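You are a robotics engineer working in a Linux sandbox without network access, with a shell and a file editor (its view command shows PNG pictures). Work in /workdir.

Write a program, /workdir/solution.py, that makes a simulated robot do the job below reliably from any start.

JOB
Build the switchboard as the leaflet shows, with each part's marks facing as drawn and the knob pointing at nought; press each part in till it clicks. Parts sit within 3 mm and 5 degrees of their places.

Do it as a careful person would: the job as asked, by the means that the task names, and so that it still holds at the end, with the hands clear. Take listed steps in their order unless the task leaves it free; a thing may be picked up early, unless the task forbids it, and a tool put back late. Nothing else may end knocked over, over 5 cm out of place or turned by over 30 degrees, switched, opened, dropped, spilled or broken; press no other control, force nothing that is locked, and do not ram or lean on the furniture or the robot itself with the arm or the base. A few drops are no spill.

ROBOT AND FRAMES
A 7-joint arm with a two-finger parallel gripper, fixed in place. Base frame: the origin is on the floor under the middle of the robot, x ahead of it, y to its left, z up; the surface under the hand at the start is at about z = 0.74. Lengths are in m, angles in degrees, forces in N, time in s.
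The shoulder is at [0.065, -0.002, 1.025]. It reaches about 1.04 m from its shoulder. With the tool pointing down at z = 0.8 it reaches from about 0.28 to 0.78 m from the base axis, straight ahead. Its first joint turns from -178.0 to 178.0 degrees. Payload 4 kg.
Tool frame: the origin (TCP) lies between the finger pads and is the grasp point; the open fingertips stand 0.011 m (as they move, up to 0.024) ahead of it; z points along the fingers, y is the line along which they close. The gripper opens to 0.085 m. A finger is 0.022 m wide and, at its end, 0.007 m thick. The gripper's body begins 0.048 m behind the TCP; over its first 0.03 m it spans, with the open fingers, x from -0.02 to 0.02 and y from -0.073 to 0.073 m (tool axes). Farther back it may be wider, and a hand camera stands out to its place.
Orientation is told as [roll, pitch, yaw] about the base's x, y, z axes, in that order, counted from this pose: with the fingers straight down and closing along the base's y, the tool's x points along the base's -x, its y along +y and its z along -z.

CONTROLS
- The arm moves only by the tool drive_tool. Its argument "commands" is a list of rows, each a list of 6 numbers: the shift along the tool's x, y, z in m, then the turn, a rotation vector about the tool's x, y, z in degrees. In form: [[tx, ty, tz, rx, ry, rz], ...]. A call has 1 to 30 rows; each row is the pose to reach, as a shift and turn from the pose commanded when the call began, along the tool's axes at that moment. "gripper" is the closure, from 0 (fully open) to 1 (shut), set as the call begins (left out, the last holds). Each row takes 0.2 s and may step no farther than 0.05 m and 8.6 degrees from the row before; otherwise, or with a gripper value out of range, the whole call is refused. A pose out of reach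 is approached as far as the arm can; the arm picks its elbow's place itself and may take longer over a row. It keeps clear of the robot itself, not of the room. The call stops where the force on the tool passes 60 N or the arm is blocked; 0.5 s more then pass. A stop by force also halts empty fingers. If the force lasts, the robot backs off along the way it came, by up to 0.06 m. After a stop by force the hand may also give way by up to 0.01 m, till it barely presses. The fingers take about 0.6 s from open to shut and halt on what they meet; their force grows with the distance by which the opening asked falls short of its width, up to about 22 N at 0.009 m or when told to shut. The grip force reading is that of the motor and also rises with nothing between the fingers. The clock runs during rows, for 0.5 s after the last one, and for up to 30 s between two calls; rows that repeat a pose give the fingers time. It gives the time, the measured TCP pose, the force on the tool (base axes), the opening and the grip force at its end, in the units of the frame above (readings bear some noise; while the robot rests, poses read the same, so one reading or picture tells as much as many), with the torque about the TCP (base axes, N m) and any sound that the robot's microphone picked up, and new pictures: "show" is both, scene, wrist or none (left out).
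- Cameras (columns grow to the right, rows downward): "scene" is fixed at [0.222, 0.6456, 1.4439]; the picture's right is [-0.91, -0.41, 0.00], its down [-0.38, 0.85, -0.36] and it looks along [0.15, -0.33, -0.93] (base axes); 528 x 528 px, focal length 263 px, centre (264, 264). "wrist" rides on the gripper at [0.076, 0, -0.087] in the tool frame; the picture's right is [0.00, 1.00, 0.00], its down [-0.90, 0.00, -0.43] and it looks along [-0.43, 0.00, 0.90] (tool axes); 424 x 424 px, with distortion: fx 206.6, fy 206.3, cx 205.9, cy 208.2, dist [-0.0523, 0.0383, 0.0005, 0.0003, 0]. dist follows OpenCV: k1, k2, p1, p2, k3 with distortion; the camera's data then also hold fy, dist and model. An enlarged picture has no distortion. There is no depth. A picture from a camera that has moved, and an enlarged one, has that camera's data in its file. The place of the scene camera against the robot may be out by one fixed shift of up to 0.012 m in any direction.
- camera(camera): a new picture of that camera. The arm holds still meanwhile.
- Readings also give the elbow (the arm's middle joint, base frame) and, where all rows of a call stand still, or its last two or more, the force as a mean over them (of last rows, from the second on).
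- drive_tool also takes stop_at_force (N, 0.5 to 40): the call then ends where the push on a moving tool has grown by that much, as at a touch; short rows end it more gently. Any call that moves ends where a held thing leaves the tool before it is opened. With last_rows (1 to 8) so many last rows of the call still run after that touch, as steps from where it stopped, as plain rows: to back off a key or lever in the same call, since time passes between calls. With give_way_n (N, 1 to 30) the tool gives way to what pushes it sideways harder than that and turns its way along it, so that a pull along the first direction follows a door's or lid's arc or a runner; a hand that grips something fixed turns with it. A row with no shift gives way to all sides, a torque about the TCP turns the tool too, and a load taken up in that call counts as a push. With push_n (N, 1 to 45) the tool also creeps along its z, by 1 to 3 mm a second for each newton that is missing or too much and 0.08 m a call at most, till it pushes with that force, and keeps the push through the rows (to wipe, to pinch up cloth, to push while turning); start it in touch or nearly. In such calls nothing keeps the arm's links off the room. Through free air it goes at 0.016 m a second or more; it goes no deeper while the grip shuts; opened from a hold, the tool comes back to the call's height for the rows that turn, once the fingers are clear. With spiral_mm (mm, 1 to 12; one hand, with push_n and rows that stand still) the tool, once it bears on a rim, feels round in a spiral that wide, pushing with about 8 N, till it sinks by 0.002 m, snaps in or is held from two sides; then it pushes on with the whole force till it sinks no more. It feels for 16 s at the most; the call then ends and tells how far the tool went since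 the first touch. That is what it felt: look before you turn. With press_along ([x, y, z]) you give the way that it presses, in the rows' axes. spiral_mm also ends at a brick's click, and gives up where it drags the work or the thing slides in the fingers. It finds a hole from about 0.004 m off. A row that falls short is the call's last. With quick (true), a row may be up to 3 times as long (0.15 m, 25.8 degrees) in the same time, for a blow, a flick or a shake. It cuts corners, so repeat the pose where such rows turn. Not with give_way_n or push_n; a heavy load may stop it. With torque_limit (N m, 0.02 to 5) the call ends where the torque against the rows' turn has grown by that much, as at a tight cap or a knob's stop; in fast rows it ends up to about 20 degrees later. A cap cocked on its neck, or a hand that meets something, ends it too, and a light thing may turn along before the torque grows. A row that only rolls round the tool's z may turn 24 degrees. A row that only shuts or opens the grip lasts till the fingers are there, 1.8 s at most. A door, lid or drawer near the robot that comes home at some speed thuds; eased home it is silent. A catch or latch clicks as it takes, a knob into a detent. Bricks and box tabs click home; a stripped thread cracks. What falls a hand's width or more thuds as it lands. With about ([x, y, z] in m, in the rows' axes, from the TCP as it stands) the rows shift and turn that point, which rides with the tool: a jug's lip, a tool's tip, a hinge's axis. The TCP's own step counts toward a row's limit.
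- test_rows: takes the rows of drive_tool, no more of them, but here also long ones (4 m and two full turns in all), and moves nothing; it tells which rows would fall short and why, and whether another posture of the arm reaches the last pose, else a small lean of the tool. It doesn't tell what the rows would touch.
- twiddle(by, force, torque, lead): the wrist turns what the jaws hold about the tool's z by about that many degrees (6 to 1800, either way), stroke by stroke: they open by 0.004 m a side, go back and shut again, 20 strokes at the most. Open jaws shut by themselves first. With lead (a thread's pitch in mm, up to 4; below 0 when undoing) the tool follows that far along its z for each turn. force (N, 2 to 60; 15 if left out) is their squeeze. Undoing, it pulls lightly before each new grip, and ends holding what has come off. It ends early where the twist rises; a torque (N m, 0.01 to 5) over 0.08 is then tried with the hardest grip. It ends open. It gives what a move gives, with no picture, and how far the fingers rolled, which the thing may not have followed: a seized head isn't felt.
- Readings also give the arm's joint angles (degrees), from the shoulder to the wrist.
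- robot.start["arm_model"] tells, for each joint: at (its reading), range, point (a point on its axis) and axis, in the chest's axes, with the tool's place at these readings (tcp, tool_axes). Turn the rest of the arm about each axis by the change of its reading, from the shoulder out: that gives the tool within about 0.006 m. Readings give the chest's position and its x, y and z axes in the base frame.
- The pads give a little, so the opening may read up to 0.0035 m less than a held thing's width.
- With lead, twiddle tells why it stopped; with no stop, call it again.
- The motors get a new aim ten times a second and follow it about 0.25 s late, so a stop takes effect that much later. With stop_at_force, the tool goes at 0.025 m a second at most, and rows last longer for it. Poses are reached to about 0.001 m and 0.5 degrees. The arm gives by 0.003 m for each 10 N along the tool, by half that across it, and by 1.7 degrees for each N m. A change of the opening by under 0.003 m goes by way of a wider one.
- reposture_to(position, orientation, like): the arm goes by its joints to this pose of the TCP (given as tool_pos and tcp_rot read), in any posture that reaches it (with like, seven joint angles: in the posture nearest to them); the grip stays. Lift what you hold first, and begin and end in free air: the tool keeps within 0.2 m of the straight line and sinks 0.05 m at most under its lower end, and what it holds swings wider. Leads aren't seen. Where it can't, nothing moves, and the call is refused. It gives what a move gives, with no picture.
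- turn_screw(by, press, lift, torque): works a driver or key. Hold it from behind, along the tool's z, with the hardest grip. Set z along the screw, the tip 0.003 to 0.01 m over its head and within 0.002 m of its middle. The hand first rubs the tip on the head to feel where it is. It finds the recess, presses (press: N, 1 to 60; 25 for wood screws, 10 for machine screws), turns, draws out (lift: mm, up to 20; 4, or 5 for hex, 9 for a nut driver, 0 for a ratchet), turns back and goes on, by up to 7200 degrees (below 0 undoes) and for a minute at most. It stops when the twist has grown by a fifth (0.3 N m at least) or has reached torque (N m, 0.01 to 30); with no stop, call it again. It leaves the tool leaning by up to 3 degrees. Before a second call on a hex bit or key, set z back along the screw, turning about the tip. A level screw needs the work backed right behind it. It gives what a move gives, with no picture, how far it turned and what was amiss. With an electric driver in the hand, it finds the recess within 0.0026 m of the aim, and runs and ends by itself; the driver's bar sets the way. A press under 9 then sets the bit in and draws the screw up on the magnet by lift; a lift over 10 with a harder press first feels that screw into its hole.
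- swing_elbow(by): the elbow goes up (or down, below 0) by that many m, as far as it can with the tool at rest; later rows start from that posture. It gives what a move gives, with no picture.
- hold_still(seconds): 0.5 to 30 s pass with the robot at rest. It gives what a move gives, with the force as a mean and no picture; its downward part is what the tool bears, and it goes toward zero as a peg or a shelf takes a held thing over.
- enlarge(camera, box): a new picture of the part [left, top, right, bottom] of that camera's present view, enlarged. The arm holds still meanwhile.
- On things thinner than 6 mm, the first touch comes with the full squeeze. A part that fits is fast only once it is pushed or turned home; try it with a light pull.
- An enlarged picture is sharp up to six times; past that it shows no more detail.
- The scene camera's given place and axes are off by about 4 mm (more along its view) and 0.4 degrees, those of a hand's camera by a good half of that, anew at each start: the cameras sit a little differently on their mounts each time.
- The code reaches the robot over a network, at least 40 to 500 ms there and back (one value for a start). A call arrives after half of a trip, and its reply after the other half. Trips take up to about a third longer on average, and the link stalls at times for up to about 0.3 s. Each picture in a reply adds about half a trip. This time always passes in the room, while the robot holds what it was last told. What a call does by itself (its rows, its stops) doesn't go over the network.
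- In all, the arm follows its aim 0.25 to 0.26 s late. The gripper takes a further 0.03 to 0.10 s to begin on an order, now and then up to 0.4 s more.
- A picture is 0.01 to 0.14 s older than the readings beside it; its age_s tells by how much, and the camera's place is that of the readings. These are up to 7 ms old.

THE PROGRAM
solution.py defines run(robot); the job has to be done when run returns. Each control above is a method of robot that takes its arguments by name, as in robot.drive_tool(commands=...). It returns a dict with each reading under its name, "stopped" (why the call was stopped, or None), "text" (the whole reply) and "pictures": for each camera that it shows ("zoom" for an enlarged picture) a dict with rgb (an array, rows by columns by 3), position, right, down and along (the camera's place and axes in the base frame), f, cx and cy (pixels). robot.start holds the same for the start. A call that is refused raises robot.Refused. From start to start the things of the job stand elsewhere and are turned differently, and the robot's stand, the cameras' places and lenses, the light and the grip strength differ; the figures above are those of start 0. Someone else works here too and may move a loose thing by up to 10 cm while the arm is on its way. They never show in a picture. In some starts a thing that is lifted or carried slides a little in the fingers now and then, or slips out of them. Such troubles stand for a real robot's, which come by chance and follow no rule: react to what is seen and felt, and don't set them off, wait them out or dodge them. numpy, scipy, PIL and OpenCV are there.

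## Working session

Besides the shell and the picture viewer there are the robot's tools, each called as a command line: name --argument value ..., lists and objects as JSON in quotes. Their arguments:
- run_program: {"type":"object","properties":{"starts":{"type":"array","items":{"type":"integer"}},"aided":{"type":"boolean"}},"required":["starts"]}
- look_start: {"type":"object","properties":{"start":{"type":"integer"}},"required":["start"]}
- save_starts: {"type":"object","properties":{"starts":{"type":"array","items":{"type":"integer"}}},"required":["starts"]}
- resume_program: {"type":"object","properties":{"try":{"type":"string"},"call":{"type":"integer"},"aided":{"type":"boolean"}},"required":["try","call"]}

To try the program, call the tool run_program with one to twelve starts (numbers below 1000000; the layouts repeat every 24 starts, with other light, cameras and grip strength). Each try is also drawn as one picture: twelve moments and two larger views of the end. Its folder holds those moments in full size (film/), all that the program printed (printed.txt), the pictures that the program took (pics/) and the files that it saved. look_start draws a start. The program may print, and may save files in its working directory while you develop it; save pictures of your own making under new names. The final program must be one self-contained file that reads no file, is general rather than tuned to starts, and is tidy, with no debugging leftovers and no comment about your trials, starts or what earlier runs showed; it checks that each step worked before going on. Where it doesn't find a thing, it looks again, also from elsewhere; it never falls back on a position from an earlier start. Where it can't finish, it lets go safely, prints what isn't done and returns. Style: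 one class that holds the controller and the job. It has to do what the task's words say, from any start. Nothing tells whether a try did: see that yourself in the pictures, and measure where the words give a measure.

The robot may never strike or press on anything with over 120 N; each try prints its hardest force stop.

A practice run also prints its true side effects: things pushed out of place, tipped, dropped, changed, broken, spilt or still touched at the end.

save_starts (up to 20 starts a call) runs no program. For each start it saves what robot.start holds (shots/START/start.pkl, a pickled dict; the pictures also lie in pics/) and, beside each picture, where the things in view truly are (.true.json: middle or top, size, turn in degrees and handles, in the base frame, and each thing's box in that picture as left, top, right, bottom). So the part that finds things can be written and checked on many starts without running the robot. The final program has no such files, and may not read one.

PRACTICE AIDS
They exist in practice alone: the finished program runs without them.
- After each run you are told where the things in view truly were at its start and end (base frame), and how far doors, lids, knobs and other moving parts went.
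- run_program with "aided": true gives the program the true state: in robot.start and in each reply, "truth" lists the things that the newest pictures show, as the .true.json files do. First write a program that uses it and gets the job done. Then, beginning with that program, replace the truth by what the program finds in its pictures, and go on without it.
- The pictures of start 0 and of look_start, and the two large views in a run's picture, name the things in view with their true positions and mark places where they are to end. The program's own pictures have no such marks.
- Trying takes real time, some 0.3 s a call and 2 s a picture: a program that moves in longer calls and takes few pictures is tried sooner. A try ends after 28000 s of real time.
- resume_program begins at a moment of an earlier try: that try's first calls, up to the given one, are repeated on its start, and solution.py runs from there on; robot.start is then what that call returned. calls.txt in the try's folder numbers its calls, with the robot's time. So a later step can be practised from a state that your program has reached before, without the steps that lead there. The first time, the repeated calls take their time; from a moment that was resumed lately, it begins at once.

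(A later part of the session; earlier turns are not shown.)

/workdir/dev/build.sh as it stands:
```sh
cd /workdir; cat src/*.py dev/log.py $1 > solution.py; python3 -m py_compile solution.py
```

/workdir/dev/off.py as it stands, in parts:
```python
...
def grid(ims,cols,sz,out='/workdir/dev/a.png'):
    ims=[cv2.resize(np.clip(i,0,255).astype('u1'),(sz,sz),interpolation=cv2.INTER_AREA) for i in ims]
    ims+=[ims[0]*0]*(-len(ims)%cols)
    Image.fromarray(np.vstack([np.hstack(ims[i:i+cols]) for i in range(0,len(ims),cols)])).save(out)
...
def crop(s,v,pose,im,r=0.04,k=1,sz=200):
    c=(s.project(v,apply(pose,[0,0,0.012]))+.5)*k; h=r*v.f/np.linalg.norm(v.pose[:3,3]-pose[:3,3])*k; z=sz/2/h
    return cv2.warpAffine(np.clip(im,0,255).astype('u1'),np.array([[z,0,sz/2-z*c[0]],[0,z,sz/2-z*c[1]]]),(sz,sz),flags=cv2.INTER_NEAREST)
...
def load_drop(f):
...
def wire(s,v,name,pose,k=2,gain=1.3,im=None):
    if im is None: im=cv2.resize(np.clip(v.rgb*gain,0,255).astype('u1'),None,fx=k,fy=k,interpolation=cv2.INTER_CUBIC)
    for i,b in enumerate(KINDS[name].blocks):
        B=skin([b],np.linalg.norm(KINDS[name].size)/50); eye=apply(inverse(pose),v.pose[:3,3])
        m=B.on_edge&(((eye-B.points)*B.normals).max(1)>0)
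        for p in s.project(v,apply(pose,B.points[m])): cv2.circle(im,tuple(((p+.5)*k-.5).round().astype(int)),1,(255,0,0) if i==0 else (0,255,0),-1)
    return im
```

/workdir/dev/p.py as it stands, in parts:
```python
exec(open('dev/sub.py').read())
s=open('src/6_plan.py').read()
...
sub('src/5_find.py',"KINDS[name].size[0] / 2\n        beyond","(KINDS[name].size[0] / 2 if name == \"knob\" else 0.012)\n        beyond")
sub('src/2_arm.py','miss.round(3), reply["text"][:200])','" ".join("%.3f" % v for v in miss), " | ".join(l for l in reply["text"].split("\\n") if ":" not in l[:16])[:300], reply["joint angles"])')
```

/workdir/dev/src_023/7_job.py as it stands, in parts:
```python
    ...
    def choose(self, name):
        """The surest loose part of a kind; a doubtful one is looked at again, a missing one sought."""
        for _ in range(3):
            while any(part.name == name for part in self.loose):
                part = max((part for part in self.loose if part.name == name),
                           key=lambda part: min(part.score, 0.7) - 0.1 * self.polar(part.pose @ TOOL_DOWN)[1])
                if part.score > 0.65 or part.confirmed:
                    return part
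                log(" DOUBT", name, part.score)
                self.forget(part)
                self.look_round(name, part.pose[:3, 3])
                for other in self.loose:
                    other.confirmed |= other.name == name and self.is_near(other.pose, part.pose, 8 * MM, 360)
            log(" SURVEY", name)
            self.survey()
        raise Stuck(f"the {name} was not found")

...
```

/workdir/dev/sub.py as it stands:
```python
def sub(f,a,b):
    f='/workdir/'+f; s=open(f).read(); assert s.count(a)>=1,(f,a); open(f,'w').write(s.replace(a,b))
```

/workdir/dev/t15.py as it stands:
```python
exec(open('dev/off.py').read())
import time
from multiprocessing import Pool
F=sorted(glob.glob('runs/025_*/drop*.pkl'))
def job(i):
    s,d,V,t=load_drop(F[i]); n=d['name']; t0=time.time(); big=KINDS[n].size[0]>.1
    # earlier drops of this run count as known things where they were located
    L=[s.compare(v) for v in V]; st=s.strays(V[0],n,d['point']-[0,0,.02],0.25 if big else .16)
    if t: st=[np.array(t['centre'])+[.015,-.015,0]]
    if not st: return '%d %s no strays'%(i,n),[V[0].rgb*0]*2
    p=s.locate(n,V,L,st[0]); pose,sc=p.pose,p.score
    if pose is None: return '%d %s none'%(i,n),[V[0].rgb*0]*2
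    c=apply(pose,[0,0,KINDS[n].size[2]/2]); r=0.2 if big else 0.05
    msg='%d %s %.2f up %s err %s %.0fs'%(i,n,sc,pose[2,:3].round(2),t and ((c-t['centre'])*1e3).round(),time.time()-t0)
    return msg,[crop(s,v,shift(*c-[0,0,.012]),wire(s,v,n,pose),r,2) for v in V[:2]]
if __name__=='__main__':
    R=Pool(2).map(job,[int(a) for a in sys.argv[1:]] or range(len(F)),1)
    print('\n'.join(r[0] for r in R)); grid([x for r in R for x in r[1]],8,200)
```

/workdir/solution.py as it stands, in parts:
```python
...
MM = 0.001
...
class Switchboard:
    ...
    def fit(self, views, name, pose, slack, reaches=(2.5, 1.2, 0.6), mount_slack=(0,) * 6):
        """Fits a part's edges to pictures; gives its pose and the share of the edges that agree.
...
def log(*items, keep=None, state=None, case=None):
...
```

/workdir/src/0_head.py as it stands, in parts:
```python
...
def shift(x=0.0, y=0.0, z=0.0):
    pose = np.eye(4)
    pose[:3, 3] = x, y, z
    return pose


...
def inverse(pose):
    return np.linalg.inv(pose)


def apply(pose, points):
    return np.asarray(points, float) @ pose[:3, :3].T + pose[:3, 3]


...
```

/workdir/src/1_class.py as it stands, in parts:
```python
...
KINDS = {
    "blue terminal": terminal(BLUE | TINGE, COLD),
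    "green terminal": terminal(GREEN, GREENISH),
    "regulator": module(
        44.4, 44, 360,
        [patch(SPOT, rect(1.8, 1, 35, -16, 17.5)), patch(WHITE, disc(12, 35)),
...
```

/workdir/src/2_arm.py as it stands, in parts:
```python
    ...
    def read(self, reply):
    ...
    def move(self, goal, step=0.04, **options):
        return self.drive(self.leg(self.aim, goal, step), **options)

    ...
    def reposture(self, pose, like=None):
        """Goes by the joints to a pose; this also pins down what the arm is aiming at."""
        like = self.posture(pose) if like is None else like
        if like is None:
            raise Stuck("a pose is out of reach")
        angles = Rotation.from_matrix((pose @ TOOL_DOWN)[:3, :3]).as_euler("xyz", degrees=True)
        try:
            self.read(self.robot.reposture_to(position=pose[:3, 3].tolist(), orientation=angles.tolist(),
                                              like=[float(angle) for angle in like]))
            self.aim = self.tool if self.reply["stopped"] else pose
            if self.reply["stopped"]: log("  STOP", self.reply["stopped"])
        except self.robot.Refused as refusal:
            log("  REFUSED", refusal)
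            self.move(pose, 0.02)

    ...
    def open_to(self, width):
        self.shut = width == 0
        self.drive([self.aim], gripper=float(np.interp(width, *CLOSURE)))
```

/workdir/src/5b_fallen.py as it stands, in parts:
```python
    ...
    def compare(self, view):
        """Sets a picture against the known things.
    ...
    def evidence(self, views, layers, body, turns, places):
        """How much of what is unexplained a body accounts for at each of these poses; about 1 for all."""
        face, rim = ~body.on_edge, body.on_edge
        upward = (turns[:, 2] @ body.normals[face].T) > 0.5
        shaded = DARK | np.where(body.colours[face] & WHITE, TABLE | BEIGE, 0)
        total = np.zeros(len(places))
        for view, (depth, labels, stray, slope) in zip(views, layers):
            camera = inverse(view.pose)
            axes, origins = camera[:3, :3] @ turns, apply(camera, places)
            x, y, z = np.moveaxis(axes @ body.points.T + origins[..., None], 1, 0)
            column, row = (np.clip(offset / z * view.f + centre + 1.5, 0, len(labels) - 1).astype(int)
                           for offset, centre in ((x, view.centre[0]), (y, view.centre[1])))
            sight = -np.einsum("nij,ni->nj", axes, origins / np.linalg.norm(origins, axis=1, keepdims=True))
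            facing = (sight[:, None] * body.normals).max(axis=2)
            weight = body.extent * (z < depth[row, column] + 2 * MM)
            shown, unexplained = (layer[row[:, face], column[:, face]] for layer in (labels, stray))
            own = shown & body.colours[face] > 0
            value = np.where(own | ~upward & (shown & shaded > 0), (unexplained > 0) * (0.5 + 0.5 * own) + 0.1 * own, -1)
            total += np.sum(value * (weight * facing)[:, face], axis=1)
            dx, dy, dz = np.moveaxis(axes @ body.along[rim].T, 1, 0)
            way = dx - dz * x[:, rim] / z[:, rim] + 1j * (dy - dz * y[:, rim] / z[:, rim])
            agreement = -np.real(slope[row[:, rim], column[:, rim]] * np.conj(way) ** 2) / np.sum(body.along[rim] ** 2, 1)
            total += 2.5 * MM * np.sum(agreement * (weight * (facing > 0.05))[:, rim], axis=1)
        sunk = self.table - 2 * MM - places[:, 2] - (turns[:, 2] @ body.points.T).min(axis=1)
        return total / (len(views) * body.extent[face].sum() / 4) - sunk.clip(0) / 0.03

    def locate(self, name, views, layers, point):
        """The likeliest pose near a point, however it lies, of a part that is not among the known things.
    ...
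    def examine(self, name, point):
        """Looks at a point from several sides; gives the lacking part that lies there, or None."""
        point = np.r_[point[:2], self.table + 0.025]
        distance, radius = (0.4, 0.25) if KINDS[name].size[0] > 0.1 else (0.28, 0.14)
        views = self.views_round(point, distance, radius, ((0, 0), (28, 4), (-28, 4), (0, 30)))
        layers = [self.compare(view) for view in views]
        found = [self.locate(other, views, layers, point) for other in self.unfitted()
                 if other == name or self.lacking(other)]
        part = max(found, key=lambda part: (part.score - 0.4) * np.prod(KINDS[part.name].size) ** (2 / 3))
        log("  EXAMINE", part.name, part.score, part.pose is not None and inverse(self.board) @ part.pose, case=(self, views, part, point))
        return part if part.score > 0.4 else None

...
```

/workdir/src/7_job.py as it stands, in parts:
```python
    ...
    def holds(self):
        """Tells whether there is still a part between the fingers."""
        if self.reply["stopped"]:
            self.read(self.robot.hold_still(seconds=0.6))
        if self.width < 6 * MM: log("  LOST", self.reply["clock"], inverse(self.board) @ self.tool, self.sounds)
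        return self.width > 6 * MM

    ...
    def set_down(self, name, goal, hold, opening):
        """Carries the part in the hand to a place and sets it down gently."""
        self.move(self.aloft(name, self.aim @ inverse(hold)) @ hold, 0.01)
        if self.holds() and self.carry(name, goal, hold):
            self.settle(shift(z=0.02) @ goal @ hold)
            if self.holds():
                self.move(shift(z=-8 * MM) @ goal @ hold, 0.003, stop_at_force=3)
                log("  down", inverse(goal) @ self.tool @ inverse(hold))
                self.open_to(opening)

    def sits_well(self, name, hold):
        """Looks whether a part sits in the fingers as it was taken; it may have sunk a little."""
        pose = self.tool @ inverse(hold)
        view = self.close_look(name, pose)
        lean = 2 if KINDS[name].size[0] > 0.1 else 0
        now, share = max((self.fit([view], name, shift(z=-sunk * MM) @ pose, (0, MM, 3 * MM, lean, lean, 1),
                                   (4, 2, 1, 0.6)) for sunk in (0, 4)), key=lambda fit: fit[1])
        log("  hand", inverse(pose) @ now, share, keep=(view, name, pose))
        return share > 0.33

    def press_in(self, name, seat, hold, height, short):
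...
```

```bash
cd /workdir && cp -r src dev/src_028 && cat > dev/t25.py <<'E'
"""relocate examine cases: python3 dev/t25.py run/caseNNN.pkl ..."""
exec(open('dev/off.py').read())
import time
from multiprocessing import Pool
def job(f):
    s,d,V,t=load_drop(f); n=d['name']; t0=time.time(); big=KINDS[n].size[0]>.1
    L=[s.compare(v) for v in V]; p=s.locate(n,V,L,d['point'])
    if p.pose is None: return f+' none',[V[0].rgb*0]*2
    c=apply(p.pose,[0,0,KINDS[n].size[2]/2]); r=0.2 if big else 0.05
    msg='%s %s %.2f (was %.2f) mid %s up %s %.0fs'%(f[-14:-4],n,p.score,d['part'].score,(apply(inverse(s.board),c)*1e3).round(),(inverse(s.board)@p.pose)[:3,2].round(2),time.time()-t0)
    return msg,[crop(s,v,shift(*c-[0,0,.012]),wire(s,v,n,p.pose),r,2) for v in V[:2]]
if __name__=='__main__':
    R=Pool(2).map(job,sys.argv[1:],1)
    print('\n'.join(r[0] for r in R)); grid([x for r in R for x in r[1]],8,200)
E
python3 - <<'E'
exec(open('dev/sub.py').read())
sub('src/5b_fallen.py','upward = (turns[:, 2] @ body.normals[face].T) > 0.5','upward = (turns[:, 2] @ body.normals[face].T) > 0.92')
E
R=runs/028_start75; python3 dev/t25.py $R/case024.pkl $R/case026.pkl $R/case079.pkl $R/case081.pkl $R/case115.pkl $R/case139.pkl $R/case141.pkl $R/case150.pkl runs/028_start74/case027.pkl runs/028_start74/case016.pkl runs/028_start72/case028.pkl runs/028_start72/case041.pkl
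```

```text
75/case024 socket 0.57 (was 0.37) mid [-51.  37.  59.] up [-0.01  0.65  0.76] 10s
75/case026 socket 0.57 (was 0.38) mid [-51.  37.  60.] up [-0.01  0.65  0.76] 10s
75/case079 rocker 0.53 (was 0.31) mid [-30.  39.  60.] up [-0.14  0.6   0.79] 9s
75/case081 rocker 0.54 (was 0.30) mid [-31.  38.  60.] up [-0.12  0.61  0.79] 9s
75/case115 rocker 0.56 (was 0.56) mid [-34.  67.  71.] up [-0.02  0.99  0.16] 9s
75/case139 indicator 0.19 (was 0.17) mid [11. 47. 44.] up [0.   0.44 0.9 ] 9s
75/case141 indicator 0.65 (was 0.66) mid [-32. -33.  82.] up [ 0.08 -0.01  1.  ] 9s
75/case150 fuse carrier 0.77 (was 0.77) mid [35. -3. 65.] up [-0.01  0.88  0.47] 9s
74/case027 rocker 0.53 (was 0.53) mid [-21.  35.  27.] up [0.99 0.14 0.1 ] 9s
74/case016 regulator 1.02 (was 1.02) mid [-6. 37. 71.] up [-0.02  0.04  1.  ] 9s
72/case028 regulator 0.99 (was 1.00) mid [22. 38. 46.] up [0.02 0.   1.  ] 8s
72/case041 rocker 0.82 (was 0.83) mid [-32.  39.  65.] up [-0.93  0.02  0.36] 8s
```

View /workdir/dev/a.png

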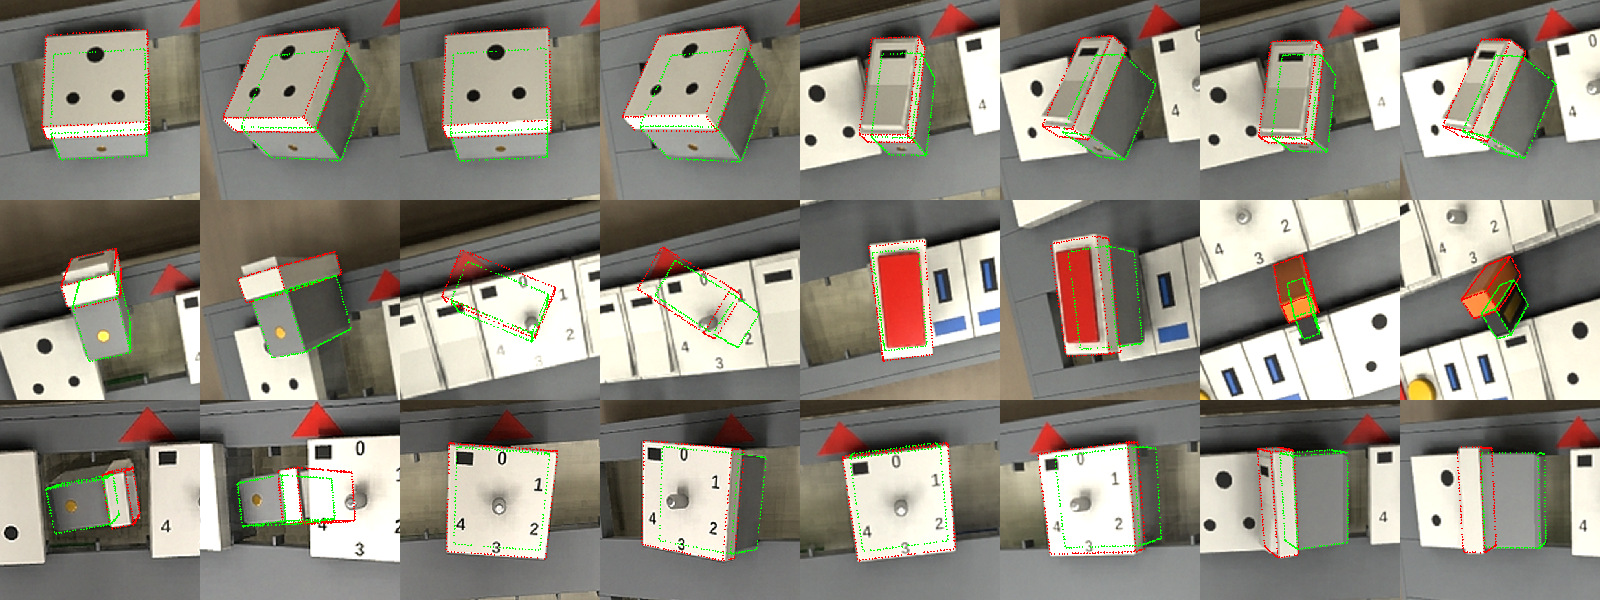

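```bash
cd /workdir && python3 - <<'E'
exec(open('dev/sub.py').read())
sub('src/5b_fallen.py','(part.score - 0.4) *','(part.score - 0.3) *')
sub('src/5b_fallen.py','part if part.score > 0.4 else','part if part.score > 0.3 else')
E
time python3 dev/t15.py | cut -c1-90; grep -n "down" runs/027_*/log.txt runs/028_*/log.txt | awk '{gsub(/[\[\]]/,""); if ($5>3 || $5<-3) print}' | cut -c1-120
```

```text
0 blue terminal 1.52 up [ 0.02  0.98 -0.21] err [0. 1. 1.] 8s
1 green terminal 1.74 up [ 0.01 -1.   -0.09] err [-1.  0.  0.] 6s
2 knob 0.78 up [-0.    0.08 -1.  ] err None 9s
3 rocker 1.33 up [-1.    0.01  0.08] err [0. 1. 0.] 7s
4 socket 0.75 up [ 0.02 -0.99  0.11] err [-1.  0.  1.] 8s
5 usb 1.17 up [-0.99  0.04  0.09] err [-1.  1.  0.] 8s
6 frame 1.54 up [0.4  0.   0.92] err [ 1. -1.  2.] 9s
7 cover 1.59 up [ 0.   -0.09  1.  ] err None 8s
8 green terminal 1.50 up [-0.01 -0.98 -0.2 ] err [ 0. -0.  1.] 9s
9 blue terminal 1.65 up [-0.03  0.11 -0.99] err [ 0.  0. -1.] 8s
10 fuse carrier 1.25 up [-0.97 -0.03  0.23] err None 9s
11 knob 0.73 up [0.   0.04 1.  ] err None 9s
12 bell push 1.31 up [1.   0.04 0.03] err [-0. -1. -0.] 7s
13 regulator 0.89 up [-0.99  0.03  0.12] err [-0. -0.  1.] 9s
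14 indicator 1.25 up [ 0.99 -0.13  0.11] err [-2.  0.  2.] 8s
15 frame 1.51 up [-0.04  0.1   0.99] err [-0.  1.  1.] 8s
16 regulator 0.88 up [-0.56  0.14  0.82] err [-0. -1.  0.] 10s
17 rocker 0.81 up [-0.03 -0.64  0.77] err [-2. -1.  1.] 10s
18 rocker 0.76 up [-0.09 -0.59  0.8 ] err [ 0. -1.  1.] 9s
19 usb 0.74 up [-0.03  0.55  0.83] err [ 2. 35.  1.] 9s
20 socket 0.96 up [-0.    0.99  0.11] err [-0.  1.  1.] 7s
21 rocker 0.82 up [-1.    0.05  0.06] err [ 1.  1. -1.] 8s
22 knob 0.91 up [-0.    0.04 -1.  ] err None 9s
23 fuse carrier 1.12 up [ 1.    0.03 -0.  ] err None 7s
24 rocker 0.66 up [0.07 0.05 1.  ] err [-1.  0.  1.] 10s
25 rocker 0.66 up [-0.01  0.02  1.  ] err [0. 1. 0.] 9s
26 usb 1.09 up [-0.9   0.24 -0.35] err [-1. -1.  0.] 9s
27 bell push 0.99 up [-0.92  0.28 -0.29] err [-40.  71.  -6.] 8s
28 indicator 1.41 up [-1.    0.    0.05] err [-1.  0.  0.] 8s
29 fuse module 1.07 up [-0.99 -0.02  0.14] err [-2.  2. -0.] 8s
30 knob 0.89 up [-0.    0.06 -1.  ] err None 8s
31 socket 1.04 up [-0.01 -0.01  1.  ] err [-0.  0.  0.] 9s
32 socket 0.90 up [-0.01  0.01  1.  ] err [-75.  27.   5.] 9s
33 rocker 0.79 up [-0.02  0.59  0.81] err [1. 0. 1.] 8s
34 usb 1.41 up [ 1.   -0.02  0.03] err [0. 0. 0.] 6s
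35 rocker 0.53 up [-0.04  0.46  0.89] err [ 0. -0.  1.] 9s
36 usb 1.13 up [-1.    0.02 -0.  ] err [-0.  0. -1.] 9s
37 usb 1.14 up [-1.    0.05 -0.02] err [  7. -38.  39.] 9s
38 indicator 1.09 up [-1.   -0.03  0.09] err [-1. -2. -0.] 8s
39 bell push none
40 knob 1.02 up [0.   0.88 0.47] err None 8s
41 cover 1.25 up [-0.08 -0.46  0.88] err None 7s
runs/028_start72/log.txt:56:  down 0.9 -0.4 -4.5 -0.5 -0.0 -0.2
runs/028_start73/log.txt:14:  down -0.7 0.5 8.7 0.1 -0.0 -0.0
runs/028_start73/log.txt:261:  down 0.1 -0.8 3.7 -0.2 0.5 0.0
runs/028_start75/log.txt:107:  down 0.1 -0.5 20.9 -0.1 0.2 -0.2
runs/028_start75/log.txt:200:  down -0.8 -0.2 -3.1 -0.0 0.1 0.0
runs/028_start75/log.txt:355:  down 0.8 -0.4 12.1 0.1 -0.2 0.1
real	2m56.698s
user	5m36.513s
sys	0m10.390s
```

```bash
cd /workdir && python3 dev/t15.py 19 27 32 37 | cut -c1-90 && python3 - <<'E'
exec(open('dev/sub.py').read())
sub('src/7_job.py','''            if self.holds():
                self.move(shift(z=-8 * MM) @ goal @ hold, 0.003, stop_at_force=3)
                log("  down", inverse(goal) @ self.tool @ inverse(hold))
                self.open_to(opening)
''','''            for _ in range(3):
                if self.holds() and (self.tool @ inverse(hold))[2, 3] > goal[2, 3] + 3 * MM:
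                    self.move(shift(z=-8 * MM) @ goal @ hold, 0.003, stop_at_force=3)
                    log("  down", inverse(goal) @ self.tool @ inverse(hold))
            self.open_to(opening)
''')
sub('src/7_job.py','''        now, share = max((self.fit([view], name, shift(z=-sunk * MM) @ pose, (0, MM, 3 * MM, lean, lean, 1),
                                   (4, 2, 1, 0.6)) for sunk in (0, 4)), key=lambda fit: fit[1])
        log("  hand", inverse(pose) @ now, share, keep=(view, name, pose))
        return share > 0.33
''','''        fits = [self.fit([view], name, shift(z=-sunk * MM) @ pose, (0, MM, 3 * MM, lean, lean, 1), (4, 2, 1, 0.6))
                for sunk in (0, 4)]
        log("  hand", inverse(pose) @ max(fits, key=lambda f: f[1])[0], max(f[1] for f in fits), keep=(view, name, pose))
        return any(share > 0.33 for _, share in fits)
''')
sub('src/2_arm.py','''        except self.robot.Refused as refusal:
            log("  REFUSED", refusal)
''','''        except self.robot.Refused:
            log("  REFUSED", __import__("sys").exc_info()[1])
''')
E
cat > dev/final.sh <<'E'
# clean build: src without the log lines
cd /workdir; cat src/*.py | grep -v -E '^\s*(if .*: )?log\(' > solution.py; python3 -m py_compile solution.py; grep -n 'log(' solution.py | grep -v np.log; wc -l solution.py
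E
sh dev/final.sh; sh dev/build.sh
```

```text
19 usb 0.74 up [-0.03  0.55  0.83] err [ 2. 35.  1.] 9s
27 bell push 0.99 up [-0.92  0.28 -0.29] err [-40.  71.  -6.] 8s
32 socket 0.90 up [-0.01  0.01  1.  ] err [-75.  27.   5.] 9s
37 usb 1.14 up [-1.    0.05 -0.02] err [  7. -38.  39.] 9s
1511 solution.py
```

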